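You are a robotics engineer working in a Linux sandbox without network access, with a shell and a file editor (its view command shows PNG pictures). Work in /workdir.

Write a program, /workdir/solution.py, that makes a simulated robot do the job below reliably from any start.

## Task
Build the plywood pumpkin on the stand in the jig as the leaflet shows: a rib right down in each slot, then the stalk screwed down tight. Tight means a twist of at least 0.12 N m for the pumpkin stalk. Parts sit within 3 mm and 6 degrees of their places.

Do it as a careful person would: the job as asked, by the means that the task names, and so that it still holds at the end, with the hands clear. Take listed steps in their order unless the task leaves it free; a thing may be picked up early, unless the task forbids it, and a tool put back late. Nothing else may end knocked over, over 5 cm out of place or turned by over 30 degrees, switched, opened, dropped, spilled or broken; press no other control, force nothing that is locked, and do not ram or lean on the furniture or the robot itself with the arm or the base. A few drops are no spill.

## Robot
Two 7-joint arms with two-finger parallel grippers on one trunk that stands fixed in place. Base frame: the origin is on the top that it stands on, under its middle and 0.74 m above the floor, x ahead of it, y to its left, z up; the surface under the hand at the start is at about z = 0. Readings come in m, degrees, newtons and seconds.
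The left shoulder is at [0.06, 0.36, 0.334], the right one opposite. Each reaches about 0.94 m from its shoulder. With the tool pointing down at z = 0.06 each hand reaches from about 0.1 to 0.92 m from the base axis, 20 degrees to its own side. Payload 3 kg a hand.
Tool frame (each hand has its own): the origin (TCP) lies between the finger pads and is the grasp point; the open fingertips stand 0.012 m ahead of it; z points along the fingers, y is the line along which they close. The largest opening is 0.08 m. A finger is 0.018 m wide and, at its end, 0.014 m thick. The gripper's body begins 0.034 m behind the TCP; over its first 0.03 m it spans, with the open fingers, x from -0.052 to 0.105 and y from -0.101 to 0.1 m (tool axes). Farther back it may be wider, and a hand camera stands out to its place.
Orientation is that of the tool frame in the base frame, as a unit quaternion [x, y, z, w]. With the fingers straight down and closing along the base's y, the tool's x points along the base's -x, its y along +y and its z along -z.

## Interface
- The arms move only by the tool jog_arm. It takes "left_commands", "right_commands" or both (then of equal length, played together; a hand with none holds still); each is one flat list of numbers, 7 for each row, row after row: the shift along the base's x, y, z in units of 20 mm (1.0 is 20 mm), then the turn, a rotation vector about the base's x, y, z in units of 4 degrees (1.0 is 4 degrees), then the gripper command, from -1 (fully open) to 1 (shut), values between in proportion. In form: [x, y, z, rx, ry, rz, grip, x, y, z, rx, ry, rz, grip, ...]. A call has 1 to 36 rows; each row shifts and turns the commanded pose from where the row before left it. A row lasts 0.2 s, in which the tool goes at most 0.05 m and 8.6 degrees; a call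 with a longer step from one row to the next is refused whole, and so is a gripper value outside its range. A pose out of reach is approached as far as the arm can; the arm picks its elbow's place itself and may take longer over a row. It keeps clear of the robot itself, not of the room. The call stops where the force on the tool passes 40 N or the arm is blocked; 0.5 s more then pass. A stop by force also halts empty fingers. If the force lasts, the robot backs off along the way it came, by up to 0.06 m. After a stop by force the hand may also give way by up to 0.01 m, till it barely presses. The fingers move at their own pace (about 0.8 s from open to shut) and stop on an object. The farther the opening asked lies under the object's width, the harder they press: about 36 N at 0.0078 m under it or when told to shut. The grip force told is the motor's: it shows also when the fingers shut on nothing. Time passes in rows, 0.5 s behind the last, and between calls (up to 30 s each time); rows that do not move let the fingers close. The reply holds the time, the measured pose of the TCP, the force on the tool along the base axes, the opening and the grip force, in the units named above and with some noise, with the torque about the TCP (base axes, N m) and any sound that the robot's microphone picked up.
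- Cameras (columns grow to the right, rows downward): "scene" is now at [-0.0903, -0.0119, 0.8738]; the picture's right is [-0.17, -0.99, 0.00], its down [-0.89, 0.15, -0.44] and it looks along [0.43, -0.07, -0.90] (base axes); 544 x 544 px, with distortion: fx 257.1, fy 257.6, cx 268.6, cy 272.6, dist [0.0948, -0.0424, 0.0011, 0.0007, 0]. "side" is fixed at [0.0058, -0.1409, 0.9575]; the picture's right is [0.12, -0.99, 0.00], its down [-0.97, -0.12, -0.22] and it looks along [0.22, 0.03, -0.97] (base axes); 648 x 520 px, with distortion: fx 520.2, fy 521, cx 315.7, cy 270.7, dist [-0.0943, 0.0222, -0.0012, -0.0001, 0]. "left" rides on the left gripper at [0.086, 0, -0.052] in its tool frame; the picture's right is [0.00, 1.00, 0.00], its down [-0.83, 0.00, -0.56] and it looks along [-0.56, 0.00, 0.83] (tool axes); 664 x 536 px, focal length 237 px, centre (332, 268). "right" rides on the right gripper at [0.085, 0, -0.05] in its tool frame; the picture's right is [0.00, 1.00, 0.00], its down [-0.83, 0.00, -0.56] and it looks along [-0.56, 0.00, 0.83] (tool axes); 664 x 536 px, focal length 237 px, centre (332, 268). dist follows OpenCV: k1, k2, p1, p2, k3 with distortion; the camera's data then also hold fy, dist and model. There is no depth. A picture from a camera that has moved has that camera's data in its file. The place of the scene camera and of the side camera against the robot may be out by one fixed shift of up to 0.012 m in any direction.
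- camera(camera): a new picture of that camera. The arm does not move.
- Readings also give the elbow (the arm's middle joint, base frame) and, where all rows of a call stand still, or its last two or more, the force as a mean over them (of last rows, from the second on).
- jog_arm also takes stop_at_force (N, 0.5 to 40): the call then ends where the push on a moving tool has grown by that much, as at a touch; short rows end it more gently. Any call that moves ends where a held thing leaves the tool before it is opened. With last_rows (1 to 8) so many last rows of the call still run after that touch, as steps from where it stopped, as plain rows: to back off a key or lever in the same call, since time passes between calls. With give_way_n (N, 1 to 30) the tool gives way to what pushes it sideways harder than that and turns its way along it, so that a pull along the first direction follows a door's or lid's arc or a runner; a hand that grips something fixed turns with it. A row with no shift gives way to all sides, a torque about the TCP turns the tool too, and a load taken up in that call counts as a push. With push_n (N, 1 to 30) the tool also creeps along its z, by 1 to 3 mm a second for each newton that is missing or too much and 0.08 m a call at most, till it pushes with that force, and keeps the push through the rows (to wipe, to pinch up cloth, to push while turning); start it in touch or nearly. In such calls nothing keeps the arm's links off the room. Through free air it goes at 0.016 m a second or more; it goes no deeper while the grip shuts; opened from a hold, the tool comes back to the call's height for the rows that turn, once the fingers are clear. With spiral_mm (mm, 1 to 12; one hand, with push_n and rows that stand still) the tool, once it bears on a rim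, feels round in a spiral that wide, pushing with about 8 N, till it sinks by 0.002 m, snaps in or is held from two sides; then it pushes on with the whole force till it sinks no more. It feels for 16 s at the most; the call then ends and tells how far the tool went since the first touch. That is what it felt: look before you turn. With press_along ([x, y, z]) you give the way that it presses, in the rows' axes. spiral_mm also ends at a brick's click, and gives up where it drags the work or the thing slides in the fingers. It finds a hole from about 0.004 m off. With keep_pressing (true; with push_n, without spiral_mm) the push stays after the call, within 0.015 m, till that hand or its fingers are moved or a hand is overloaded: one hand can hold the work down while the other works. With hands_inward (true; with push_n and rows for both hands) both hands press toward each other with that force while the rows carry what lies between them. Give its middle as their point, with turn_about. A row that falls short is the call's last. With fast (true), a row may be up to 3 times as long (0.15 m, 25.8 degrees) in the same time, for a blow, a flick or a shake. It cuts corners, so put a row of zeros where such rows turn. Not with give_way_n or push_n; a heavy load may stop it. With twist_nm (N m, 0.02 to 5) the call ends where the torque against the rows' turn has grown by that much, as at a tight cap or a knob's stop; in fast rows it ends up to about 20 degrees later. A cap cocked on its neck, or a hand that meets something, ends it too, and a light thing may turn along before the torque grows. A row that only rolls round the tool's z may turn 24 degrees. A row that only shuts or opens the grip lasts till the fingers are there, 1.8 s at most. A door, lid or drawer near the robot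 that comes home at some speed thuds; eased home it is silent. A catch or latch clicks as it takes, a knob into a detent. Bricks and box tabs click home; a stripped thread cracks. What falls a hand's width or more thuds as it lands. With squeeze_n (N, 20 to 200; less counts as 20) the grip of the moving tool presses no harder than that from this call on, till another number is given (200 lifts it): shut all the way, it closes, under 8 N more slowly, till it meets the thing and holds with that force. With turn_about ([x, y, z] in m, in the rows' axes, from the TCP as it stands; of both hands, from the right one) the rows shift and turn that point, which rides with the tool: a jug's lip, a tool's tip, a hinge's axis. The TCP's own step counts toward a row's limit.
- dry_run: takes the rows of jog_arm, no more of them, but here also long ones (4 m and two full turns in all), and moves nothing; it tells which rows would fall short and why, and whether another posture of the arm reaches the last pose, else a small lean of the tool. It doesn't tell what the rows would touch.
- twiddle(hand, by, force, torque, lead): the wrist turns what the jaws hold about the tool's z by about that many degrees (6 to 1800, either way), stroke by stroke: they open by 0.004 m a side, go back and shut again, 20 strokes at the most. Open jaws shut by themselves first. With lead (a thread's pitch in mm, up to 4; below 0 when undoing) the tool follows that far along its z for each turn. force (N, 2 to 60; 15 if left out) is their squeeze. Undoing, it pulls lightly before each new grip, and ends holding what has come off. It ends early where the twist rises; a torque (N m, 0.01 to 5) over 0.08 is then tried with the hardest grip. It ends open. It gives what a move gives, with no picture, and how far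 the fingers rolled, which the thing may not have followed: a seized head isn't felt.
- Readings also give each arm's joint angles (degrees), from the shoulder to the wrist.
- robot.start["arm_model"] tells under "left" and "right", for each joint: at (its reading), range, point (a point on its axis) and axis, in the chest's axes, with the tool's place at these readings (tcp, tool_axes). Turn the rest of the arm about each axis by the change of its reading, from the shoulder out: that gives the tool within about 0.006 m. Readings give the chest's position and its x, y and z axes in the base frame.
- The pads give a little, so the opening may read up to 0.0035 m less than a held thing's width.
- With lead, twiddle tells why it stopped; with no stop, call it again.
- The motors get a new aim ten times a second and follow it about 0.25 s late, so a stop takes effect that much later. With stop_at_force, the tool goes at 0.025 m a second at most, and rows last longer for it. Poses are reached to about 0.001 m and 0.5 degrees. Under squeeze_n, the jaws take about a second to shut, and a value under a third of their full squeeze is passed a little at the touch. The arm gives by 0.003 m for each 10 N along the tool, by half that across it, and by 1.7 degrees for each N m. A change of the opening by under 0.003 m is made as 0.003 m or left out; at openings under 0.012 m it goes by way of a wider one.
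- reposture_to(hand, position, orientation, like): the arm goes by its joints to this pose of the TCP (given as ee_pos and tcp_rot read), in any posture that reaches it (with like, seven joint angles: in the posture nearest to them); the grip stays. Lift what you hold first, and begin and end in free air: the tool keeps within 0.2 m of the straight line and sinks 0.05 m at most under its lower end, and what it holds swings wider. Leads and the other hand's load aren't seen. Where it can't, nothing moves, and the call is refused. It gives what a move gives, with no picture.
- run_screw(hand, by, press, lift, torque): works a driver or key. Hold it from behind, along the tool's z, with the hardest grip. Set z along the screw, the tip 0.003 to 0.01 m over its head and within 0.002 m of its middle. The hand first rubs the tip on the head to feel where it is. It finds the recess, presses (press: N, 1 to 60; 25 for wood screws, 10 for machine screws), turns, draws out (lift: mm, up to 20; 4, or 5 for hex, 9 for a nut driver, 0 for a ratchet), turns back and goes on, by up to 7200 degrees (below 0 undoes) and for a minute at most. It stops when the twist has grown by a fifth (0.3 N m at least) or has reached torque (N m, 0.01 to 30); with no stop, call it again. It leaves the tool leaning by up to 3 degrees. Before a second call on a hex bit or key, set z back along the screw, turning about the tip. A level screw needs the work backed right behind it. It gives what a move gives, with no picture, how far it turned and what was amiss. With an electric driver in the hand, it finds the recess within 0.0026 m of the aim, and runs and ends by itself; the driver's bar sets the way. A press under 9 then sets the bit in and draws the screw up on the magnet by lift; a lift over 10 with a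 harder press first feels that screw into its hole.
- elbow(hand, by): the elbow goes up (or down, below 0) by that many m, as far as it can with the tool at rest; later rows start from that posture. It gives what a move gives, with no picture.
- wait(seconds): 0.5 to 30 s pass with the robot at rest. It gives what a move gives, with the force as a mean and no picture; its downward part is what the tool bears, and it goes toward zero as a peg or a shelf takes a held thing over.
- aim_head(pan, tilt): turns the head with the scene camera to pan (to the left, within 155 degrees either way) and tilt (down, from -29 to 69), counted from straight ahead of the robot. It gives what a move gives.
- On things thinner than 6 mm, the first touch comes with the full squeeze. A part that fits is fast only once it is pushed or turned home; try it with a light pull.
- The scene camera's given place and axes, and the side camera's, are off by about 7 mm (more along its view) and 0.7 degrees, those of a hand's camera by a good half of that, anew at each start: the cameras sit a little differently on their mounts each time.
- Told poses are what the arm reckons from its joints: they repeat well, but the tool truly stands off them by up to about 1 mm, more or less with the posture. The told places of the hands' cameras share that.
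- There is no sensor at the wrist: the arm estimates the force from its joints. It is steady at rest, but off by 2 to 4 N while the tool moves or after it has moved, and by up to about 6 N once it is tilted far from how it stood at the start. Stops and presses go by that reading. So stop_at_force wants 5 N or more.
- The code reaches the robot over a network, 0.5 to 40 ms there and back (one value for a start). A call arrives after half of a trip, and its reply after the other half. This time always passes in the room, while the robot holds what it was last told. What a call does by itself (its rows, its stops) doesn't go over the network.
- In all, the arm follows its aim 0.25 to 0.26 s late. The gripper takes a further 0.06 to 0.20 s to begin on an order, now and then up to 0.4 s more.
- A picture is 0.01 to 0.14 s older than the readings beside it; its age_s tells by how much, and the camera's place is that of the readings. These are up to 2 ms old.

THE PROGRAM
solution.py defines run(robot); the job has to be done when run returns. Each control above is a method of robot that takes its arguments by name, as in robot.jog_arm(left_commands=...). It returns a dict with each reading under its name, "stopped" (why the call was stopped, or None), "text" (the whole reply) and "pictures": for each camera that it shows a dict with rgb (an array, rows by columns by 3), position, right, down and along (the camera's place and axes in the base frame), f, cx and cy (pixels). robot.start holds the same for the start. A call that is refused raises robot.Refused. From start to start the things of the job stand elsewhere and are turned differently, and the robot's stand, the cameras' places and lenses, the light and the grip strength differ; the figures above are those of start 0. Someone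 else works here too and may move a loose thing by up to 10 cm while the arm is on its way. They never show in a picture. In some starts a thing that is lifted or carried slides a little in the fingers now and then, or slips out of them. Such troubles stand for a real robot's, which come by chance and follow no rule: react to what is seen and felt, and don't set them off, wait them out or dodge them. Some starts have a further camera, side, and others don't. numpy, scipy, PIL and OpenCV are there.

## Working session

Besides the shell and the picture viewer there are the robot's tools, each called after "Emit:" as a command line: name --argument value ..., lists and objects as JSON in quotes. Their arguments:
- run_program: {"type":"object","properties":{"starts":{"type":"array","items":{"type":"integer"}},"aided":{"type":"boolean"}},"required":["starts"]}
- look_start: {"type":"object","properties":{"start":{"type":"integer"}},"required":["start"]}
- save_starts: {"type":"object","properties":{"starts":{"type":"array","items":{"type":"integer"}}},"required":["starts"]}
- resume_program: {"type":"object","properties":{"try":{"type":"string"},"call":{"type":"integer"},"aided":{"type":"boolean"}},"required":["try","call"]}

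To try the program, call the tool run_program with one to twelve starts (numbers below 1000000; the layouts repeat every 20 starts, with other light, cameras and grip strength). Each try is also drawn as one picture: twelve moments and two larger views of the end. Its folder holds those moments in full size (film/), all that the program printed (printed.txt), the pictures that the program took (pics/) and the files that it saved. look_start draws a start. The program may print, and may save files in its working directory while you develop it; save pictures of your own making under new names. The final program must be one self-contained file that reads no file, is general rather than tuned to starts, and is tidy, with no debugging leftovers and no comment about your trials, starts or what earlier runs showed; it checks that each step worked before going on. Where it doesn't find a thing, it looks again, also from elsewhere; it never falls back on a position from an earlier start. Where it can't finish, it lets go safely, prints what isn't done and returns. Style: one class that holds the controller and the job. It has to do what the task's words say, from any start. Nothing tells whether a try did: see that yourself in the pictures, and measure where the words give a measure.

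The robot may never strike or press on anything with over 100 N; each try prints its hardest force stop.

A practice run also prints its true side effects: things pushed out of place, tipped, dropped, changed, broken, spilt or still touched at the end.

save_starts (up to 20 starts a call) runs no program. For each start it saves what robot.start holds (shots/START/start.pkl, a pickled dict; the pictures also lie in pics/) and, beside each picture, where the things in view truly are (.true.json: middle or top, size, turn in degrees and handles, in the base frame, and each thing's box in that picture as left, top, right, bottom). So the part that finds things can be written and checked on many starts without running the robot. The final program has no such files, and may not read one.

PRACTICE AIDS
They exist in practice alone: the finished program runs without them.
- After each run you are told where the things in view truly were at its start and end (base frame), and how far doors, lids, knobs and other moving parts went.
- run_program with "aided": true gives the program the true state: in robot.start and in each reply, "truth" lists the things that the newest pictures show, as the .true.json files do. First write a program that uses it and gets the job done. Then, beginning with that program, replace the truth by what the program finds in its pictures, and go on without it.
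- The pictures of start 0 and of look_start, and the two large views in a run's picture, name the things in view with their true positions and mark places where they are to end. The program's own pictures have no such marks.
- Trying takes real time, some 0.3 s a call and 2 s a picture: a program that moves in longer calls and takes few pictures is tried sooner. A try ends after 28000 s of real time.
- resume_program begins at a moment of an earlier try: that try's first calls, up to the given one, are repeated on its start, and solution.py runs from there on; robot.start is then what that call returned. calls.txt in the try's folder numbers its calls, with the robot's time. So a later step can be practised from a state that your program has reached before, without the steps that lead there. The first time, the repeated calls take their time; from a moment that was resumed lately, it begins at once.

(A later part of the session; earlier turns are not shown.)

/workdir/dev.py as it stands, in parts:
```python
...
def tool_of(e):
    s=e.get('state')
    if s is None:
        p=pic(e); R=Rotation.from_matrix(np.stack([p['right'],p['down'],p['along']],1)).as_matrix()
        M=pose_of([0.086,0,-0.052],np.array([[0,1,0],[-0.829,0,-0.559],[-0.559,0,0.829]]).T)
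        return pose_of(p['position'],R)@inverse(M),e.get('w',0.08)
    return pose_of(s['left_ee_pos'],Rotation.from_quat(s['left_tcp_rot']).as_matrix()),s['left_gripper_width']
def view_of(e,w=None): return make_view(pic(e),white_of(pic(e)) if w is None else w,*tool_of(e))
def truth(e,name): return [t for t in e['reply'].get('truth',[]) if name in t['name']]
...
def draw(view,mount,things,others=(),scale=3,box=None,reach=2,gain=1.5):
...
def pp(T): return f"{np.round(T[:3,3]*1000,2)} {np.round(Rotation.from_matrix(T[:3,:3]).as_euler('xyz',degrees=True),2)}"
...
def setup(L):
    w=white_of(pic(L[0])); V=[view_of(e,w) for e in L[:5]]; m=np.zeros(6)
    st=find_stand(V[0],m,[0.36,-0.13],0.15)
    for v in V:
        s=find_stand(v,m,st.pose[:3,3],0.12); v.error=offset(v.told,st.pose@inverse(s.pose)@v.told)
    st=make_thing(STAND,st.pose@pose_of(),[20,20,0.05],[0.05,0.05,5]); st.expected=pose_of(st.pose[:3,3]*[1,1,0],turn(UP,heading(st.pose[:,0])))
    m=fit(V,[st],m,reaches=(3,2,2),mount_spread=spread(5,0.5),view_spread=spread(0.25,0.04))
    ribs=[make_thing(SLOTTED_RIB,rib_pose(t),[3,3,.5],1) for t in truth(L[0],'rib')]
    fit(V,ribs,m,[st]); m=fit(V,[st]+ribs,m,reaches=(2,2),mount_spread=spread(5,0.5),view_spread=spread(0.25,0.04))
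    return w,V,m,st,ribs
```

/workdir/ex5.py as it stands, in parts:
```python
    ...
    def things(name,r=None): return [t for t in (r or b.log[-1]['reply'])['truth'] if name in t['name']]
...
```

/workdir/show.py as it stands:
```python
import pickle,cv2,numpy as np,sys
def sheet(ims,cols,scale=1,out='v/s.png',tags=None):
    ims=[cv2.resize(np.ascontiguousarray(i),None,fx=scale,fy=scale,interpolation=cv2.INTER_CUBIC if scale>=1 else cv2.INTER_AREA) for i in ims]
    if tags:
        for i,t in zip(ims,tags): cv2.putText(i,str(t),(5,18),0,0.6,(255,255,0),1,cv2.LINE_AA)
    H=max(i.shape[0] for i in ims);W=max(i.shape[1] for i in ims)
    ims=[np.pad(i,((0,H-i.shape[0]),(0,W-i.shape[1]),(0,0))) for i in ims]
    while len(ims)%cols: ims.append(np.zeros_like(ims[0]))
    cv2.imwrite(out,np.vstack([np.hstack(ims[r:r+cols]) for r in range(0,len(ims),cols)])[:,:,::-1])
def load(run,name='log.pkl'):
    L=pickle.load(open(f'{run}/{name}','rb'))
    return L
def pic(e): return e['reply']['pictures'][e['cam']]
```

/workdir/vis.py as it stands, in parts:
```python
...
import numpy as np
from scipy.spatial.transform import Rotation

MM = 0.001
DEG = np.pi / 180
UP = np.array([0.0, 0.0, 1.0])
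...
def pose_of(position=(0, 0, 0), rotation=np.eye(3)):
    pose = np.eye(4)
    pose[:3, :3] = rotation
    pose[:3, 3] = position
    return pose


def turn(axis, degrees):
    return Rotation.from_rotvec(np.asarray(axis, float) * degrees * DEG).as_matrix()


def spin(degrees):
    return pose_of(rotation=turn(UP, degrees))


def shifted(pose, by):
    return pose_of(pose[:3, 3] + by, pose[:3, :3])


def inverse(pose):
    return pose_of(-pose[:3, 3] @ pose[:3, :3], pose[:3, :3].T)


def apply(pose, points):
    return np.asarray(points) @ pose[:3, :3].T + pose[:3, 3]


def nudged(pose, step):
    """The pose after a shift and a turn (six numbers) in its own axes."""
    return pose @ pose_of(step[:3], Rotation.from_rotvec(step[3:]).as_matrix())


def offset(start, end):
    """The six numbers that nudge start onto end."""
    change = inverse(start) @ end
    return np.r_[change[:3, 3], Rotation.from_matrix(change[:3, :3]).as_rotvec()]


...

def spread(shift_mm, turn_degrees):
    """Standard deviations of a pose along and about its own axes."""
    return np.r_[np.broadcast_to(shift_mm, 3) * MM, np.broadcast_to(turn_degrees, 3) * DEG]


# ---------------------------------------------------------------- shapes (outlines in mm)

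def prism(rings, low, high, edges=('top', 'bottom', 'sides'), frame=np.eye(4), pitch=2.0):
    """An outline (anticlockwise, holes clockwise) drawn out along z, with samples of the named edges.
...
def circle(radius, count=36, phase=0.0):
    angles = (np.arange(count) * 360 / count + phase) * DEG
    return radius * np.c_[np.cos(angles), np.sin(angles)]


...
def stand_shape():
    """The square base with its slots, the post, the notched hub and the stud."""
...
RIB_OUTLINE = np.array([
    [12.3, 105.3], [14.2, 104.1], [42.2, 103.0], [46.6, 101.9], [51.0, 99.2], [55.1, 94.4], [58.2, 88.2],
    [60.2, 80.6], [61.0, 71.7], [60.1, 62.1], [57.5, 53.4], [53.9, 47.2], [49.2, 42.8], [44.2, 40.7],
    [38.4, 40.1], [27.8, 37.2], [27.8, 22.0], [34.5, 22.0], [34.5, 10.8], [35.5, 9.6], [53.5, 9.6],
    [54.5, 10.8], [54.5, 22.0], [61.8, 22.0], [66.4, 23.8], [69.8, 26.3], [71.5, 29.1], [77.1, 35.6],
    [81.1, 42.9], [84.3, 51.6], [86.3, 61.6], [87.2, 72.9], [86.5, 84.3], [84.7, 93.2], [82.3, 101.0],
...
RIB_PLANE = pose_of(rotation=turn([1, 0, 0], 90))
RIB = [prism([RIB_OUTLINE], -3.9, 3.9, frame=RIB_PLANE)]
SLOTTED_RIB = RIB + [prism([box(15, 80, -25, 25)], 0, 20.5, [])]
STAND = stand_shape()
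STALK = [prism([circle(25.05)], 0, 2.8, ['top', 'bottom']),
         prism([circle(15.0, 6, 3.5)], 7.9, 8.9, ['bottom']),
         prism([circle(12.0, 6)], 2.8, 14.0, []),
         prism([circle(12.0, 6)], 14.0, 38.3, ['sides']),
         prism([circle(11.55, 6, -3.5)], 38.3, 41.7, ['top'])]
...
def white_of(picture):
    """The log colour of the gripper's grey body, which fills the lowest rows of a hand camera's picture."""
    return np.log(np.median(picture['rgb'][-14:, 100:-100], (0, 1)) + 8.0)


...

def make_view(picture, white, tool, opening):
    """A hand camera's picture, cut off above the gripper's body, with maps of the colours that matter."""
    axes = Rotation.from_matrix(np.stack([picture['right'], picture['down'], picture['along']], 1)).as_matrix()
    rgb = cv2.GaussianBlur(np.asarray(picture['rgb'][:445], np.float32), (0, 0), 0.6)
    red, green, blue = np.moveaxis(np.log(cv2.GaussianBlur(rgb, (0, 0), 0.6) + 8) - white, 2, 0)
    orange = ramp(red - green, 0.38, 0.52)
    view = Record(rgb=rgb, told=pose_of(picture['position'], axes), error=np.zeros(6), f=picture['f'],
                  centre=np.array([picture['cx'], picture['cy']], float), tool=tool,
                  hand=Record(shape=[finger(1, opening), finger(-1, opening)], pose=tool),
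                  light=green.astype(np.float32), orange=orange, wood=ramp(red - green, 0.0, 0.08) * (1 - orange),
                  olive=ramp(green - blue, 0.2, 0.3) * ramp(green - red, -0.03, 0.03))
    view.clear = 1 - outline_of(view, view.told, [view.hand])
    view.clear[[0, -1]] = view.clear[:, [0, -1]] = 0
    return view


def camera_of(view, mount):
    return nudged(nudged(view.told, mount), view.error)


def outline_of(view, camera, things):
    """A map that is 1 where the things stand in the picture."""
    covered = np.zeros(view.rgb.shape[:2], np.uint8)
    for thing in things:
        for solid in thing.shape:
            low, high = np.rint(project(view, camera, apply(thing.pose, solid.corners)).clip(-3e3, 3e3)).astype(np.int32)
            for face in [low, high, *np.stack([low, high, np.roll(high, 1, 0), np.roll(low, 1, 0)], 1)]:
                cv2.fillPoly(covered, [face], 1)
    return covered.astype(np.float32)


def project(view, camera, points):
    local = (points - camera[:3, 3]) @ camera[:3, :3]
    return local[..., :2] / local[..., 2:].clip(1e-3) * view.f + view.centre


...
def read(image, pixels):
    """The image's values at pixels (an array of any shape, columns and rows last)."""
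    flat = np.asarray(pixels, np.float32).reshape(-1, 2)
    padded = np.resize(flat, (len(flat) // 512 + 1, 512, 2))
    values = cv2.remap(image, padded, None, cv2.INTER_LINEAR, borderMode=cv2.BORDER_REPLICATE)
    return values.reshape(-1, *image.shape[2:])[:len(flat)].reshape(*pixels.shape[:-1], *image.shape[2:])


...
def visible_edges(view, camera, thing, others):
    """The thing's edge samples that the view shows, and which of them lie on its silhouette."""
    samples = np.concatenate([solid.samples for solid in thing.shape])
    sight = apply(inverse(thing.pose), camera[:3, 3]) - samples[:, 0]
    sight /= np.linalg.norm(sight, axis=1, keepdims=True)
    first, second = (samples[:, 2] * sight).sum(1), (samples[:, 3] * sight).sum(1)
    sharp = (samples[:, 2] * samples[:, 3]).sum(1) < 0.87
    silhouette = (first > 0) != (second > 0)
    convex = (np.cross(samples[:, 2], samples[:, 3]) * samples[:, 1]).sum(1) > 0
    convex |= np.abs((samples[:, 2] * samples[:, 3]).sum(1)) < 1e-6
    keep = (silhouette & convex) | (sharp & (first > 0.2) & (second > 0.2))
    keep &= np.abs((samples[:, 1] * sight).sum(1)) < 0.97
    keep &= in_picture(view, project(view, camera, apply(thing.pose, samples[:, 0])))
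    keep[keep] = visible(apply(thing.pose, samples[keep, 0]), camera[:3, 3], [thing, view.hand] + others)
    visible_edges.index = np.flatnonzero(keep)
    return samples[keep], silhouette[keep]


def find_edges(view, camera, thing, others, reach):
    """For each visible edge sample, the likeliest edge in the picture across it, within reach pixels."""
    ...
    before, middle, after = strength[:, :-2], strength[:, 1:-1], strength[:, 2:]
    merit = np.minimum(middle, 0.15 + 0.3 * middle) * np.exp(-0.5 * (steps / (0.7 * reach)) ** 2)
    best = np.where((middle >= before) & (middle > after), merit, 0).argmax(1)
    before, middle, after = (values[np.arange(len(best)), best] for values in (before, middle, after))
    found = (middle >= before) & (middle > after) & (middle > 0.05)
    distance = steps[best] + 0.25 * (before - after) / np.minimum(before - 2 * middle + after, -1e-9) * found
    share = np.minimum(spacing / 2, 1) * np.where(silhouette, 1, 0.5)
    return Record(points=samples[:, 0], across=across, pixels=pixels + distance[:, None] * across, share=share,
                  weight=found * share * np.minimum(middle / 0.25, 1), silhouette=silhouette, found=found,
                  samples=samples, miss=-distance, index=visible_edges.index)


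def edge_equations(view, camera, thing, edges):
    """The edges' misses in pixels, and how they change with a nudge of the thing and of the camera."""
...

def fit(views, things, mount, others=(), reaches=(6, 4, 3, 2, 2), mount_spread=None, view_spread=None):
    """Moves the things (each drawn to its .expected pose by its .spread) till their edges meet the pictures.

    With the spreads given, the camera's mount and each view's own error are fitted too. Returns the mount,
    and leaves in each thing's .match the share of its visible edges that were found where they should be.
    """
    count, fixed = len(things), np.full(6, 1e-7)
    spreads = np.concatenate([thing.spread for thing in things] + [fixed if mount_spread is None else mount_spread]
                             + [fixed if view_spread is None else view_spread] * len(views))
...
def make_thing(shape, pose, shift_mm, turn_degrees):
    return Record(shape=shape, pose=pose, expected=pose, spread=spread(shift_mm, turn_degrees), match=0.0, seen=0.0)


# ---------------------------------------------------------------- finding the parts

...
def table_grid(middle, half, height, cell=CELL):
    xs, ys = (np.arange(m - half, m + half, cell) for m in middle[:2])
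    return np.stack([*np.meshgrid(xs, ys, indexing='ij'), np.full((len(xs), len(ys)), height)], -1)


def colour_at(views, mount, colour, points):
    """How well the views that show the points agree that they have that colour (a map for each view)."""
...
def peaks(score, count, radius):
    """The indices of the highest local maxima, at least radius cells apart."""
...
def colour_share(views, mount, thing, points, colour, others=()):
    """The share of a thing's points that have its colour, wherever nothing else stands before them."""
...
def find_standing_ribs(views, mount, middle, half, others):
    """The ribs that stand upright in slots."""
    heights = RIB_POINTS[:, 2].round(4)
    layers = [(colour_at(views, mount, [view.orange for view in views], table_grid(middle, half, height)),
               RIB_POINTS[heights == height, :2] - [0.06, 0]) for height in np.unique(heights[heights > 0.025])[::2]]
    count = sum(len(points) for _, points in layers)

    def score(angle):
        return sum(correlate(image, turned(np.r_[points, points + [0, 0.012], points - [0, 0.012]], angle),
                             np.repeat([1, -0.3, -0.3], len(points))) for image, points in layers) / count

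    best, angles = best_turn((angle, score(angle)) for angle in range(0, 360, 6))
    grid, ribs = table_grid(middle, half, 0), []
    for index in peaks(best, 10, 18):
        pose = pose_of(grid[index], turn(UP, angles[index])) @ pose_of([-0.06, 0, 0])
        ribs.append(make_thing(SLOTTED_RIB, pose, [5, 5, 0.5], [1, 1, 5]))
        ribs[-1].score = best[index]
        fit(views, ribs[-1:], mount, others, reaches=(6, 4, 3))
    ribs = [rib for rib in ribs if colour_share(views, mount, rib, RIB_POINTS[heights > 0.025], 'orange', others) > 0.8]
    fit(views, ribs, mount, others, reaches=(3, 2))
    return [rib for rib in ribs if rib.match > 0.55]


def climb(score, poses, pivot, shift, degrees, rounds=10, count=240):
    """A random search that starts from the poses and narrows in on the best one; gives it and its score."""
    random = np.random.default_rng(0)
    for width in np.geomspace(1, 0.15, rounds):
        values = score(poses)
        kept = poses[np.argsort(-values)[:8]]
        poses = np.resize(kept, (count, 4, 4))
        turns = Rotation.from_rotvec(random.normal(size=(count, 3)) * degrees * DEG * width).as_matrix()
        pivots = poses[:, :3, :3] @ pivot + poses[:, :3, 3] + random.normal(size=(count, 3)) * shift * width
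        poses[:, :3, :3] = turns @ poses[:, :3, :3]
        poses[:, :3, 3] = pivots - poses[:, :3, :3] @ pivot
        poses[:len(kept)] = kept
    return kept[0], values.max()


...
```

View /workdir/v/s.png

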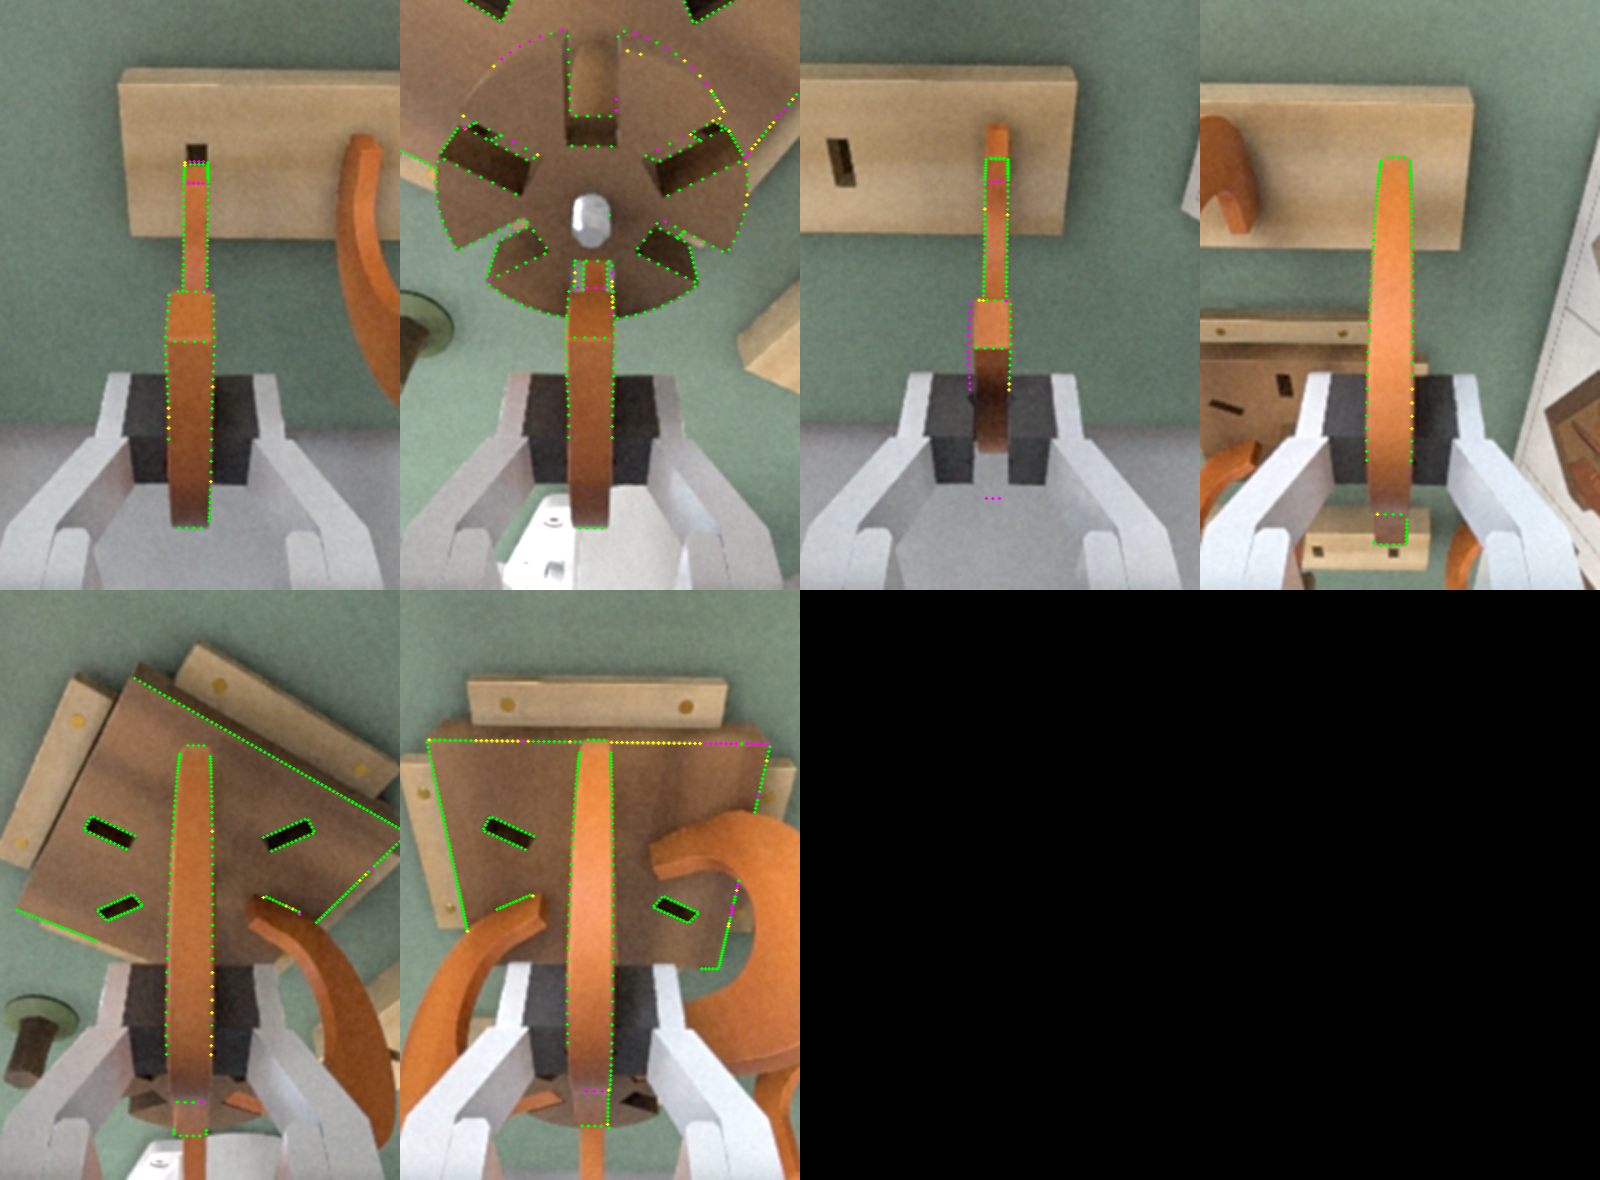

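```bash
cd /workdir; python - <<'E'
s=open('vis.py').read()
a=s.index('def fit('); b=s.index('# ---------------------------------------------------------------- finding the parts')
s=s[:a]+'''def make_thing(shape, pose, shift_mm, turn_degrees, pivot=(0, 0, 0)):
    """A part that is expected at a pose, give or take a shift of its pivot and a turn about it."""
    return Record(shape=shape, pose=pose, expected=pose, belief=belief(shift_mm, turn_degrees, pivot),
                  match=0.0, seen=0.0, edges=[])


def fit(views, things, mount, others=(), reaches=(4, 3, 2), calibrate=False):
    """Moves the things till their edges meet those in the pictures.

    Leaves in each thing's .match the share of its visible edges that were found where they should be.
    With calibrate, the camera's mount and each view's own small error are fitted too. Returns the mount.
    """
    count = len(things)
    beliefs = [thing.belief for thing in things]
    beliefs += [belief(5, 0.5)] + [belief(0.25, 0.04)] * len(views) if calibrate else []
    found = []
    for reach in reaches:
        found = [(v, t, find_edges(view, camera_of(view, mount), thing,
                                   [other for other in [*things, *others] if other is not thing], reach))
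                 for v, view in enumerate(views) for t, thing in enumerate(things)]
        found = [entry for entry in found if entry[2]]
        for scale in np.array([0.5, 0.3, 0.2, 0.2]) * reach:
            state = [offset(thing.expected, thing.pose) for thing in things]
            state += [mount] + [view.error for view in views] if calibrate else []
            normal = block_diag(*beliefs)
            pull = normal @ np.concatenate(state)
            for v, t, edges in found:
                edges.miss, by_thing, by_camera = edge_equations(views[v], camera_of(views[v], mount), things[t], edges)
                weight = edges.weight / (1 + (edges.miss / scale) ** 2) ** 2 / (scale + 0.3) ** 2
                blocks = np.array([t, count, count + 1 + v] if calibrate else [t])
                index = (blocks[:, None] * 6 + np.arange(6)).ravel()
                slopes = np.c_[by_thing, by_camera, by_camera][:, :len(index)]
                normal[np.ix_(index, index)] += slopes.T @ (slopes * weight[:, None])
                pull[index] += slopes.T @ (weight * edges.miss)
            step = -np.linalg.solve(normal, pull).reshape(-1, 6)
            for thing, change in zip(things, step):
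                thing.pose = nudged(thing.pose, change)
            if calibrate:
                mount = mount + step[count]
                for view, change in zip(views, step[count + 1:]):
                    view.error = view.error + change
    for t, thing in enumerate(things):
        thing.edges = [edges for _, index, edges in found if index == t]
        thing.seen = sum(edges.share.sum() for edges in thing.edges)
        met = sum(edges.share[edges.found & (np.abs(edges.miss) < 0.8)].sum() for edges in thing.edges)
        thing.match = met / (thing.seen + 5)
    return mount


'''+s[b:]
a=s.index('def spread('); b=s.index('# ---------------------------------------------------------------- shapes')
s=s[:a]+'''def belief(shift_mm, turn_degrees, pivot=(0, 0, 0)):
    """The inverse covariance of a pose whose pivot may shift, and which may turn, by so much in its own axes."""
    lever = np.eye(6)
    lever[:3, 3:] = np.cross(np.eye(3), np.asarray(pivot, float)).T
    lever /= np.r_[np.broadcast_to(shift_mm, 3) * MM, np.broadcast_to(turn_degrees, 3) * DEG][:, None]
    return lever.T @ lever


'''+s[b:]
s=s.replace("from scipy.spatial","from scipy.linalg import block_diag\nfrom scipy.spatial")
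s=s.replace("    visible_edges.index = np.flatnonzero(keep)\n","").replace(", index=visible_edges.index)",")")
s=s.replace("""silhouette=silhouette, found=found,
                  samples=samples, miss=-distance)""","""found=found, miss=-distance,
                  crosswise=silhouette & (np.abs(samples[:, 1, 1]) > 0.99))""")
s=s.replace("RIB = [prism([RIB_OUTLINE], -3.9, 3.9, frame=RIB_PLANE)]","RIB = [prism([RIB_OUTLINE], -3.97, 3.97, frame=RIB_PLANE)]")
s=s.replace("STAND = stand_shape()","TENON, RIB_MIDDLE, TONGUE = np.array([[44.5, 0, 15], [60, 0, 72], [18, 0, 110]]) * MM\nSTAND = stand_shape()")
s=s.replace("make_thing(SLOTTED_RIB, pose, [5, 5, 0.5], [1, 1, 5]))\n        ribs[-1].score = best[index]\n","make_thing(SLOTTED_RIB, pose, [5, 5, 0.5], [1, 1, 5], TENON))\n")
a=s.index('def outline_of('); b=s.index('def project(')
s=s[:a]+'''def draw_solid(mask, corners):
    """Fills in a solid, given the pixels of the corners of its two faces."""
    low, high = np.rint(corners.clip(-2000, 2000) * 8).astype(np.int32)
    cv2.fillPoly(mask, [low], 1, shift=3)
    for face in np.stack([low, high, np.roll(high, 1, 0), np.roll(low, 1, 0)], 1):
        cv2.fillConvexPoly(mask, face, 1, shift=3)
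    return cv2.fillPoly(mask, [high], 1, shift=3)


def outline_of(view, camera, things):
    """A map that is 1 where the things stand in the picture."""
    covered = np.zeros(view.rgb.shape[:2], np.uint8)
    for thing in things:
        for solid in thing.shape:
            corners = apply(thing.pose, solid.corners)
            if ((corners - camera[:3, 3]) @ camera[:3, 2]).min() > 0.005:
                draw_solid(covered, project(view, camera, corners))
    return covered.astype(np.float32)


'''+s[b:]
a=s.index('def climb(')
s=s[:a]+'''def overlap(view, camera, solid, pose, evidence):
    """The sum of the evidence over the pixels that a solid would cover."""
    corners = project(view, camera, apply(pose, solid.corners))
    x0, y0 = np.maximum(corners.min((0, 1)), 0).astype(int)
    x1, y1 = np.maximum(corners.max((0, 1)) + 2, 0).astype(int)
    patch = evidence[y0:y1, x0:x1]
    return patch[draw_solid(np.zeros(patch.shape, np.uint8), corners - [x0, y0]) > 0].sum() if patch.size else 0.0


def climb(score, poses, pivot, shift_mm, turn_degrees, rounds=10, count=100):
    """A random search that starts from the poses and narrows in; gives the best few, the very best first."""
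    random, pivot = np.random.default_rng(0), pose_of(pivot)
    spread = np.r_[np.broadcast_to(shift_mm, 3) * MM, np.broadcast_to(turn_degrees, 3) * DEG]
    ranked = sorted(((score(pose), pose) for pose in poses), key=lambda entry: -entry[0])[:16]
    for width in np.geomspace(1, 0.2, rounds):
        for k in range(count):
            place = k % len(ranked)
            pose = nudged(ranked[place][1] @ pivot, random.normal(size=6) * spread * width) @ inverse(pivot)
            value = score(pose)
            if value > ranked[place][0]:
                ranked[place] = (value, pose)
        ranked = sorted(ranked, key=lambda entry: -entry[0])[:max(3, int(len(ranked) * 0.8))]
    return [pose for _, pose in ranked]


def rib_evidence(view, mount, others):
    """Above zero where a rib shows that is not among the others, below zero where none can be."""
    ribs = [other for other in others if other.shape[0] is RIB[0]]
    known = cv2.dilate(outline_of(view, camera_of(view, mount), ribs), np.ones((5, 5), np.uint8))
    return (2 * view.orange - 1) * (1 - known) * np.maximum(view.clear, view.orange)


def ends_meet(rib):
    """Whether the short edges across a rib's thickness are where they should be."""
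    misses = np.concatenate([[9]] + [np.where(e.found, np.abs(e.miss), 9)[e.crosswise] for e in rib.edges])
    return (misses < 1.2).mean() > 0.6


def find_held_rib(view, mount, expected, others):
    """A rib that has slid in the fingers, which keep it in its plane."""
    camera, evidence = camera_of(view, mount), rib_evidence(view, mount, others)
    pivot = apply(inverse(expected), view.tool[:3, 3])
    starts = [expected @ pose_of(pivot + [x * MM, 0, z * MM], turn([0, 1, 0], angle)) @ pose_of(-pivot)
              for x in range(-16, 17, 8) for z in range(-24, 9, 8) for angle in range(-40, 41, 8)]
    poses = climb(lambda pose: overlap(view, camera, RIB[0], pose, evidence), starts, pivot, [4, 0, 4], [0, 4, 0])
    ribs = [make_thing(RIB, pose, [4, 0.7, 4], [0.7, 4, 0.7], pivot) for pose in [expected, *poses]]
    for rib in ribs:
        fit([view], [rib], mount, others, reaches=(4, 3, 2, 2))
    return max(ribs, key=lambda rib: rib.match * overlap(view, camera, RIB[0], rib.pose, evidence))


def ring(radius, height, count):
    return np.c_[circle(radius, count), np.full(count, height)] * MM


DISC_POINTS = ring(21, 4, 16)
PEG_POINTS = np.vstack([ring(7, height, 5) for height in (20, 27, 34, 40)])


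def fit_stalk(views, mount, pose, others, shift_mm, tilt_degrees, reaches=(5, 3, 2)):
    """Fits the stalk near a pose, trying every turn of its six-sided peg. None if it is not there."""
    tilt = [*np.broadcast_to(tilt_degrees, 2), 15]
    tries = [make_thing(STALK, pose, shift_mm, tilt) for _ in range(3)]
    for stalk, angle in zip(tries, (0, 20, -20)):
        stalk.pose = pose @ spin(angle)
        fit(views, [stalk], mount, others, reaches)
    stalk = max(tries, key=lambda thing: thing.match)
    peg = Record(shape=STALK[1:], pose=stalk.pose)
    stalk.disc = colour_share(views, mount, stalk, DISC_POINTS, 'olive', [peg, *others])
    stalk.peg = colour_share(views, mount, stalk, PEG_POINTS, 'wood', [Record(shape=STALK[:1], pose=stalk.pose), *others])
    return stalk if stalk.match > 0.45 and stalk.disc > 0.4 and stalk.peg > 0.55 else None


def stalk_score(views, mount):
    """A function that tells how well a pose of the stalk covers the stalk's colours in the views."""
    maps = [(view, camera_of(view, mount), (2 * view.olive - 1) * (1 - view.wood) * view.clear,
             (view.wood - 0.7) * (1 - view.olive) * view.clear) for view in views]
    return lambda pose: sum(overlap(view, camera, STALK[0], pose, disc) + overlap(view, camera, STALK[3], pose, peg)
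                            for view, camera, disc, peg in maps)


LYING_STALK = pose_of([0, 0, 23.6 * MM], turn([0, 1, 0], 109))


def find_stalk(views, mount, middle, half, others):
    """The stalk, standing or lying. None if the views do not show it."""
    score, grid = stalk_score(views, mount), table_grid(middle, half, 0)
    olive = np.maximum(*(colour_at(views, mount, [view.olive for view in views], grid + height * UP)
                         for height in (0.003, 0.024)))
    olive = cv2.GaussianBlur(olive, (0, 0), 7)
    for index in peaks(olive, 4, 25):
        if olive[index] < 0.04:
            break
        place = pose_of(grid[index])
        standing = climb(score, [place], [0, 0, 0], [7, 7, 0], 0, rounds=6, count=16)[0]
        stalk = fit_stalk(views, mount, standing, others, [4, 4, 0.5], 0.3)
        if stalk is None or stalk.match < 0.6:
            starts = [place @ spin(angle) @ rest for angle in range(0, 360, 20)
                      for rest in (LYING_STALK, pose_of([0, 0, 0.02], turn([0, 1, 0], 30)))]
            tilted = fit_stalk(views, mount, climb(score, starts, [0, 0, 0], 6, [12, 12, 0])[0], others, 4, 8)
            stalk = max([stalk, tilted], key=lambda thing: thing.match if thing else 0)
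        if stalk:
            return stalk
    return None
'''
open('vis.py','w').write(s)
s=open('dev.py').read()
s=s.replace(",mount_spread=spread(5,0.5),view_spread=spread(0.25,0.04)",",calibrate=True").replace("[3,3,.5],1)","[3,3,.5],1,TENON)")
open('dev.py','w').write(s)
E
cat > t7.py <<'E'
from dev import *
import time
ims=[]
for run in ('006_start1','006_start10','006_start19'):
    L=load('runs/'+run); w,V,m,st,ribs=setup(L); print(run)
    t0=time.time(); k=find_stalk(V,m,[0.3,-0.1],0.45,ribs+[st]); print(pp(k.pose),k.match,k.disc,k.peg,time.time()-t0)
    for pair in ((0,1),(0,2),(2,3)):
        k=find_stalk([V[i] for i in pair],m,[0.3,-0.1],0.45,ribs+[st]); print(pair,k and (pp(k.pose),round(k.match,2),round(k.disc,2),round(k.peg,2)))
    azs=iter((-150,-90,-30,30,90,150)); seated=[]
    for e in L[5:]:
        v=view_of(e,w)
        if e['tag']=='pre':
            az=next(azs); r=min(ribs,key=lambda r:np.linalg.norm(apply(r.pose,[.049,0,.17])-v.tool[:3,3])); ribs=[x for x in ribs if x is not r]
            t=make_thing(SLOTTED_RIB,r.pose,[1,1,0.3],0.4,TENON); fit([v],[t],m,ribs+[st],reaches=(3,2)); r=t
        if e['tag']=='lift':
            ex=shifted(r.pose,[0,0,0.03]); t0=time.time()
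            h=find_held_rib(v,m,ex,ribs+seated+[st]); rel=inverse(ex)@h.pose
            print('    lift',az,np.round((apply(rel,[.049,0,.112])-[.049,0,.112])*1e3,1),np.round((apply(rel,TENON)-TENON)*1e3,1),np.round(offset(ex,h.pose)[3:]/DEG,1),round(h.match,2),ends_meet(h),round(time.time()-t0,1))
            if run.endswith('t1') and az==-30: ims.append(draw(v,m,[h],ribs,box=(232,150,432,445),scale=2)); print(apply(h.pose,[.05,0,.067]),[t for t in truth(e,'rib') if t['tilt']>3])
        if e['tag']=='after': seated.append(make_thing(SLOTTED_RIB,st.pose@spin(az),1,1))
        if e['tag'] in('stalkheld','stalkover','stalkhover','stalkon'):
            h=fit_stalk([v],m,v.tool@pose_of([0,0,0.028],np.diag([-1.,1,-1])),[],[2,1,2],[1,3]); 
            print(e['tag'],h and (pp(inverse(v.tool)@h.pose),pp(h.pose),round(h.match,2),round(h.disc,2),round(h.peg,2)),truth(e,'stalk')[0]['centre'])
            if h and e['tag']!='stalkheld': ims.append(draw(v,m,[h],[],box=(232,150,432,445),scale=2))
sheet(ims,4)
E
python t7.py
```

```text
006_start1
[ 185.72 -117.8     0.33] [-0.09 -0.09 11.  ] 0.9068921407938385 0.9383494174107909 0.96875 0.5187962055206299
(0, 1) ('[ 185.42 -117.53    0.09] [ 0.02 -0.04 11.72]', np.float64(0.9), 0.89, 0.93)
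(0, 2) ('[ 185.48 -117.78    0.08] [-0.03 -0.05 10.16]', np.float64(0.91), 0.9, 0.93)
(2, 3) ('[ 185.83 -117.78    0.44] [-0.04 -0.09 10.19]', np.float64(0.92), 0.88, 0.92)
    lift -150 [-0.3  0.8  0.4] [-0.9  0.4  0.4] [-0.2  0.4  0. ] 0.92 True 0.3
    lift -90 [ 0.3 -0.4  1.6] [-0.5 -0.9  1.6] [-0.3  0.5  0. ] 0.9 True 0.3
    lift -30 [ 24.    0.6 -33.5] [ -5.8   0.1 -27.3] [-0.3 18.  -0.3] 0.86 True 0.3
[ 0.42881992 -0.3314407   0.0650613 ] [{'name': 'pumpkin rib', 'centre': [0.43, -0.325, 0.076], 'size': [0.076, 0.008, 0.116], 'yaw': -90.0, 'tilt': 14, 'foot_top_z': [0.011, 0.142]}]
    lift 30 [-0.5 -1.2  0.4] [-0.6 -0.9  0.4] [ 0.2  0.1 -0. ] 0.93 True 0.2
    lift 90 [-0.6  0.1 -1. ] [ 0.5 -0.3 -1. ] [-0.2 -0.7  0. ] 0.88 False 0.3
    lift 150 [-0.5 -0.9  0.2] [ 0.4 -0.8  0.2] [ 0.  -0.5 -0.2] 0.95 True 0.3
stalkheld ('[ 0.17 -0.32 27.59] [-179.89   -0.47  170.1 ]', '[ 187.4  -117.07   32.41] [   0.01    0.7  -110.36]', np.float64(0.88), 0.73, 0.81) [0.188, -0.117, 0.053]
stalkover ('[ 0.21  0.34 27.5 ] [-179.97   -0.3   168.59]', '[ 339.99 -150.92  171.9 ] [  -0.02    0.45 -138.57]', np.float64(0.77), 0.73, 0.83) [0.34, -0.151, 0.193]
stalkhover ('[ 0.35 -0.06 27.55] [-179.81   -0.74  169.54]', '[ 365.08 -134.57  137.05] [   0.19    0.74 -139.41]', np.float64(0.85), 0.73, 0.82) [0.365, -0.134, 0.158]
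stalkon ('[ 0.38 -0.1  27.63] [-179.81   -0.65  168.76]', '[ 364.98 -135.92  127.37] [   0.19    0.65 -138.63]', np.float64(0.88), 0.73, 0.82) [0.365, -0.136, 0.148]
006_start10
[ 238.18 -207.34   -0.15] [ -0.01  -0.04 -21.73] 0.9156215617926237 0.9129597925101266 0.970873786407767 0.38549113273620605
(0, 1) ('[ 238.08 -207.18   -0.22] [  0.02   0.03 -21.09]', np.float64(0.92), 0.82, 0.93)
(0, 2) ('[ 238.13 -207.19   -0.08] [ -0.01  -0.02 -20.15]', np.float64(0.92), 0.87, 0.93)
(2, 3) ('[ 238.29 -207.16    0.1 ] [  0.02  -0.01 -21.45]', np.float64(0.9), 0.86, 0.93)
    lift -150 [-0.5  0.1  2.4] [-1.8 -0.6  2.4] [-0.4  0.8 -0.2] 0.93 True 0.3
    lift -90 [-0.4  0.7  1.6] [-1.2  1.2  1.7] [0.3 0.5 0.1] 0.96 True 0.3
    lift -30 [-0.4  1.   1.9] [0.  1.  1.9] [-0.  -0.3 -0.3] 0.89 True 0.3
    lift 30 [ 0.3 -0.1  0.9] [0.5 0.2 0.9] [ 0.2 -0.1  0.4] 0.9 True 0.3
    lift 90 [-0.3 -0.1  0.3] [ 0.8 -0.3  0.2] [-0.1 -0.7  0.2] 0.93 True 0.3
    lift 150 [ 0.4 -0.   1.2] [2.  0.6 1.1] [ 0.3 -1.  -0.4] 0.91 True 0.3
stalkheld ('[-1.65 -0.66 27.47] [-179.96   -0.18 -176.56]', '[ 236.77 -207.55   33.03] [  -0.18    0.24 -143.45]', np.float64(0.81), 0.7, 0.8) [0.238, -0.208, 0.054]
stalkover ('[-2.1  -0.17 27.39] [ 179.9     0.34 -169.23]', '[ 336.68 -151.57  172.72] [   0.24   -0.47 -160.86]', np.float64(0.6), 0.67, 0.84) [0.338, -0.151, 0.194]
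stalkhover None [0.365, -0.136, 0.158]
stalkon ('[-1.7  -0.73 27.36] [-179.95   -0.24 -176.57]', '[ 363.96 -134.54  124.33] [  -0.01    0.49 -153.41]', np.float64(0.78), 0.7, 0.87) [0.365, -0.135, 0.145]
006_start19
[ 137.18 -259.36    0.37] [  0.01  -0.04 -19.72] 0.9063288295812839 0.8944613093137741 0.9605263157894737 0.36580657958984375
(0, 1) ('[ 136.7  -259.12    0.11] [  0.03   0.01 -17.43]', np.float64(0.89), 0.85, 0.93)
(0, 2) ('[ 136.75 -259.5    -0.01] [  0.03   0.01 -14.38]', np.float64(0.91), 0.87, 0.93)
(2, 3) ('[ 137.18 -259.48    0.29] [  0.03   0.01 -19.51]', np.float64(0.88), 0.86, 0.92)
    lift -150 [-1.1 -0.   0.3] [-2.   0.4  0.4] [0.3 0.6 0.1] 0.93 True 0.3
    lift -90 [-1.4 -0.1  0.6] [-1.8  0.   0.6] [ 0.   0.2 -0.3] 0.95 True 0.3
    lift -30 [-1.5  0.3  1.6] [-2.1  0.2  1.6] [-0.   0.4 -0.2] 0.92 True 0.3
    lift 30 [-0.2 -0.9  0.4] [-0.7 -0.1  0.5] [ 0.4  0.3 -0.2] 0.9 True 0.3
    lift 90 [0.2 0.5 1.2] [1.4 0.5 1.1] [-0.  -0.7 -0. ] 0.95 True 0.3
    lift 150 [0.8 0.2 1.6] [-0.1  0.3  1.7] [ 0.   0.5 -0.3] 0.94 True 0.3
```

```bash
cd /workdir; cat > t8.py <<'E'
from dev import *
L=load('runs/006_start1'); w,V,m,st,ribs=setup(L); ims=[]
e=[e for e in L if e['tag']=='lift'][2]; v=view_of(e,w); r=ribs[5]; ex=shifted(r.pose,[0,0,0.03]); cam=camera_of(v,m); ev=rib_evidence(v,m,[])
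piv=apply(inverse(ex),v.tool[:3,3])
h=find_held_rib(v,m,ex,[]); C=[h]
for a in (14,):
    R=turn(UP,-90)@turn([0,1,0],a); T=pose_of(np.array([.429,-.3255,.076])-R@[.05,0,.067],R)
    h=make_thing(RIB,T,[4,1,4],[.7,4,.7],piv); h0=make_thing(RIB,T,1,1); fit([v],[h],m); C+=[h]
for h in C:
    print(pp(h.pose),apply(h.pose,[.05,0,.067]),apply(inverse(h.pose),v.tool[:3,3]),h.match,overlap(v,cam,RIB[0],h.pose,ev)); ims.append(draw(v,m,[h],[],box=(282,200,382,420),scale=4))
ims.append(cv2.resize(np.dstack([ev[200:420,282:382]*127+128]*3).astype(np.uint8),None,fx=4,fy=4))
sheet(ims,3)
E
python t8.py
```

```text
[ 428.76 -263.05   17.41] [ -0.56  18.9  -90.45] [ 0.42886683 -0.33205455  0.0645977 ] [0.01240581 0.00034765 0.13679441] 0.8323752459576419 1551.7834
[ 428.87 -260.36   23.97] [ -0.29  14.36 -90.26] [ 0.42891888 -0.3254147   0.07647519] [0.02742744 0.00073238 0.12968945] 0.9000100110389738 1434.6663
```

View /workdir/v/s.png

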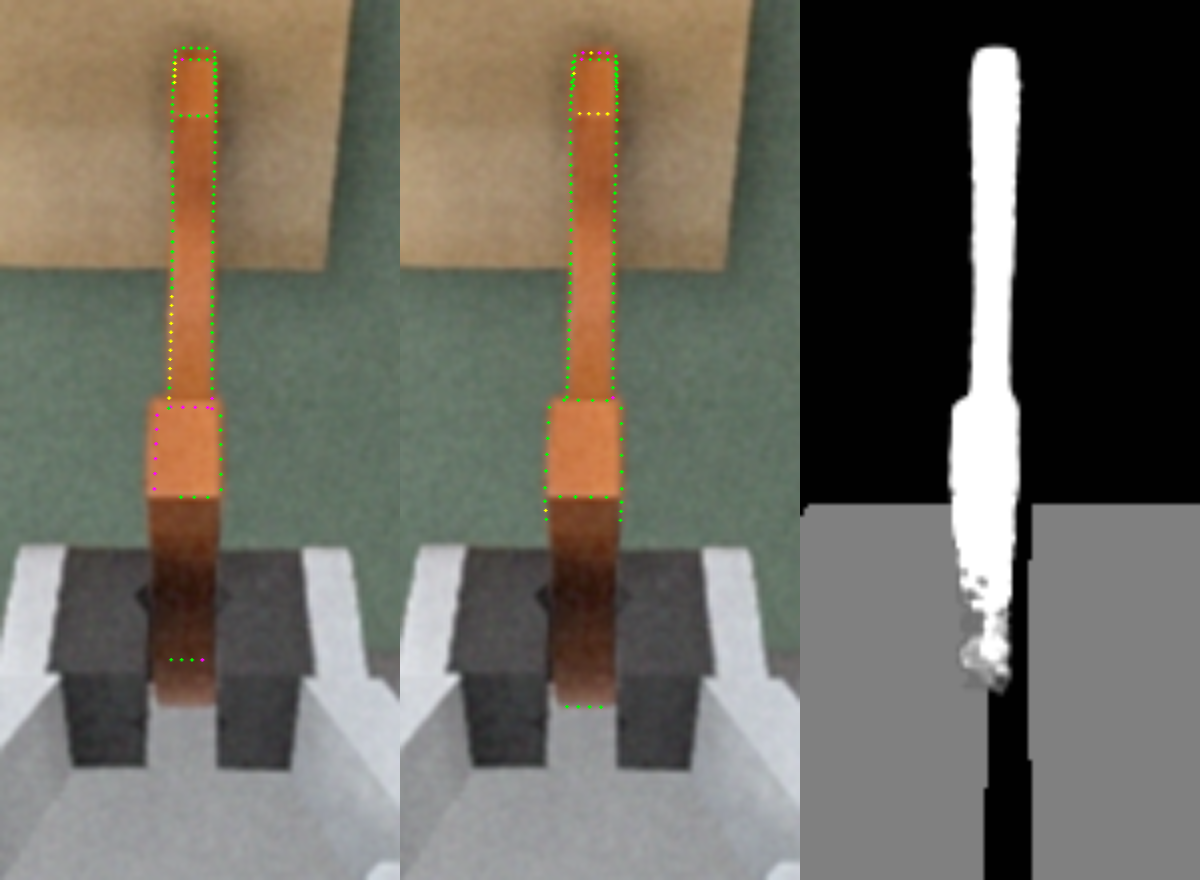

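```bash
cd /workdir; python - <<'E'
s=open('vis.py').read()
s=s.replace("def make_view(picture, white, tool, opening):","def make_view(picture, white, mount, tool, opening):")
s=s.replace("outline_of(view, view.told, [view.hand])","outline_of(view, camera_of(view, mount), [view.hand])")
a=s.index('def rib_evidence('); b=s.index('def ring(')
s=s[:a]+'''def rib_evidence(view, mount, others):
    """Above zero where a rib shows that is not among the others, below zero where none can be."""
    ribs = [other for other in others if other.shape[0] is RIB[0]]
    known = cv2.dilate(outline_of(view, camera_of(view, mount), ribs), np.ones((5, 5), np.uint8))
    return ((2 * view.orange - 1) * view.clear + (view.orange + view.wood) * (1 - view.clear)) * (1 - known)


def ends_met(rib):
    """The share of the short edges across a rib's thickness that are where they should be."""
    misses = np.concatenate([[9]] + [np.where(e.found, np.abs(e.miss), 9)[e.crosswise] for e in rib.edges])
    return (misses < 1.2).mean()


def find_held_rib(view, mount, expected, others):
    """A rib that has slid in the fingers, which keep it in its plane."""
    camera, evidence = camera_of(view, mount), rib_evidence(view, mount, others)
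    pivot = apply(inverse(expected), view.tool[:3, 3])
    starts = [expected @ pose_of(pivot + [x * MM, 0, z * MM], turn([0, 1, 0], angle)) @ pose_of(-pivot)
              for x in range(-24, 25, 8) for z in range(-24, 9, 8) for angle in range(-42, 43, 6)]
    poses = climb(lambda pose: overlap(view, camera, SLIM_RIB, pose, evidence), starts, pivot, [4, 0, 4], [0, 4, 0],
                  rounds=12, count=200)
    nearer = camera[:3, 3] - apply(expected, TONGUE)
    nearer -= expected[:3, 1] * (nearer @ expected[:3, 1])
    poses = [expected] + [shifted(pose, nearer * part) for pose in poses for part in (-0.06, 0, 0.06)]
    ribs = [make_thing(RIB, pose, [4, 0.7, 4], [0.7, 4, 0.7], pivot) for pose in poses]
    for rib in ribs:
        fit([view], [rib], mount, others, reaches=(5, 4, 3, 2, 2))
    return max(ribs, key=lambda rib: rib.match ** 2 * (2 + ends_met(rib))
               * overlap(view, camera, SLIM_RIB, rib.pose, evidence))


'''+s[b:]
s=s.replace("SLOTTED_RIB = RIB","SLIM_RIB = prism([RIB_OUTLINE], -3.7, 3.7, [], RIB_PLANE)  # for drawing, which adds half a pixel all round\nSLOTTED_RIB = RIB")
open('vis.py','w').write(s)
s=open('dev.py').read()
s=s.replace("def view_of(e,w=None): return make_view(pic(e),white_of(pic(e)) if w is None else w,*tool_of(e))","def view_of(e,w=None,m=np.zeros(6)): return make_view(pic(e),white_of(pic(e)) if w is None else w,m,*tool_of(e))")
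open('dev.py','w').write(s)
E
sed -i 's/v=view_of(e,w)/v=view_of(e,w,m)/; s/ends_meet(h)/round(ends_met(h),2)/' t7.py; python t7.py | grep -A1 -E "lift" | grep -v stalk; cat > t2.py <<'E'
from show import *
import glob
L=load('runs/003_start0')
a=pic(L[20])['rgb'][250:450,330:560]
ims=[cv2.resize(a,None,fx=3,fy=3,interpolation=cv2.INTER_CUBIC)]
for k in (3,8):
    s=pickle.load(open(f'shots/{k}/start.pkl','rb')); print(list(s['pictures']))
s=pickle.load(open(f'shots/0/start.pkl','rb')); print(s['arm_model']['left'])
f=sorted(glob.glob('runs/006_start10/film/*')); print(f)
ims+=[cv2.imread(f[i])[:,:,::-1] for i in (3,7)]
sheet(ims,3)
E
python t2.py
```

```text
    lift -150 [-0.1  0.8  0.3] [-0.9  0.4  0.3] [-0.2  0.4  0. ] 0.92 0.69 0.8
    lift -90 [ 0.4 -0.4  1.6] [-0.5 -0.9  1.6] [-0.3  0.5  0. ] 0.9 0.71 0.8
    lift -30 [ 17.6   0.4 -24.9] [ -8.6   0.3 -20. ] [-0.1 15.8 -0.1] 0.91 0.88 0.6
[ 0.4288609  -0.326778    0.07314125] [{'name': 'pumpkin rib', 'centre': [0.43, -0.325, 0.076], 'size': [0.076, 0.008, 0.116], 'yaw': -90.0, 'tilt': 14, 'foot_top_z': [0.011, 0.142]}]
    lift 30 [-0.5 -1.3  0.4] [-0.6 -1.   0.4] [0.2 0.1 0. ] 0.93 0.92 0.7
    lift 90 [-8.  -0.1  2.5] [11.4 -0.5  3.6] [ -0.3 -11.5   0.4] 0.94 0.92 0.7
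    lift 150 [-0.6 -0.9  0.2] [ 0.3 -0.8  0.1] [ 0.  -0.5 -0.2] 0.95 0.92 0.7
--
    lift -150 [-0.5  0.1  2.4] [-1.8 -0.6  2.4] [-0.4  0.8 -0.2] 0.93 0.92 0.8
    lift -90 [-0.6  0.7  1.7] [-1.3  1.2  1.8] [0.3 0.5 0.1] 0.96 0.92 0.7
    lift -30 [-0.5  1.   2. ] [-0.  1.  2.] [-0.  -0.3 -0.3] 0.89 0.92 0.8
    lift 30 [ 0.4 -0.1  1. ] [0.6 0.2 0.9] [ 0.2 -0.1  0.4] 0.91 0.92 0.7
    lift 90 [-0.2 -0.1  0.3] [ 0.5 -0.3  0.3] [-0.1 -0.4  0.2] 0.94 0.92 0.8
    lift 150 [ 0.5 -0.   1.3] [2.3 0.6 1.2] [ 0.4 -1.1 -0.4] 0.92 0.92 0.7
--
    lift -150 [-1.1 -0.   0.4] [-2.1  0.4  0.5] [0.3 0.5 0.1] 0.94 0.92 0.7
    lift -90 [-1.4 -0.1  0.6] [-1.8  0.   0.6] [ 0.   0.2 -0.3] 0.95 0.94 0.8
    lift -30 [-1.5  0.3  1.6] [-2.1  0.2  1.6] [-0.   0.4 -0.2] 0.92 0.82 0.7
    lift 30 [-0.2 -0.9  0.5] [-0.6 -0.1  0.5] [ 0.4  0.3 -0.2] 0.9 0.62 0.7
    lift 90 [0.2 0.5 1.2] [1.4 0.4 1.1] [-0.  -0.7  0. ] 0.95 0.92 0.7
    lift 150 [0.8 0.2 1.6] [-0.1  0.3  1.7] [ 0.   0.6 -0.3] 0.93 0.92 0.7
['scene', 'right', 'left', 'side']
['scene', 'right', 'left', 'side']
{'at': [33.77, 2.79, 4.1, 126.02, -0.25, 51.21, 37.98], 'range': [[-164.0, 164.0], [-99.0, 99.0], [-164.0, 164.0], [6.0, 174.0], [-164.0, 164.0], [-33.0, 179.0], [-209.0, 119.0]], 'point': [[0.06, 0.36, 0.0], [0.06, 0.36, 0.0], [0.0728, 0.3515, 0.3157], [0.1378, 0.3009, 0.3117], [0.4145, 0.0849, 0.1354], [0.4145, 0.0849, 0.1354], [0.4838, 0.0307, 0.0283]], 'axis': [[0.0, 0.0, -1.0], [0.5559, 0.8313, 0.0], [-0.0404, 0.027, -0.9988], [0.6139, 0.7894, -0.0035], [-0.6139, 0.4802, 0.6266], [0.6161, 0.7877, 0.0], [0.0001, -0.0001, 1.0]], 'slides': [False, False, False, False, False, False, False], 'tcp': [0.4838, 0.0307, -0.0717], 'tool_axes': [[-1.0, 0.0008, 0.0001], [0.0008, 1.0, 0.0001], [-0.0001, 0.0001, -1.0]]}
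['runs/006_start10/film/00_0s.png', 'runs/006_start10/film/01_13s.png', 'runs/006_start10/film/02_25s.png', 'runs/006_start10/film/03_43s.png', 'runs/006_start10/film/04_54s.png', 'runs/006_start10/film/05_66s.png', 'runs/006_start10/film/06_78s.png', 'runs/006_start10/film/07_90s.png', 'runs/006_start10/film/08_119s.png', 'runs/006_start10/film/09_150s.png', 'runs/006_start10/film/10_277s.png', 'runs/006_start10/film/11_313s.png']
```

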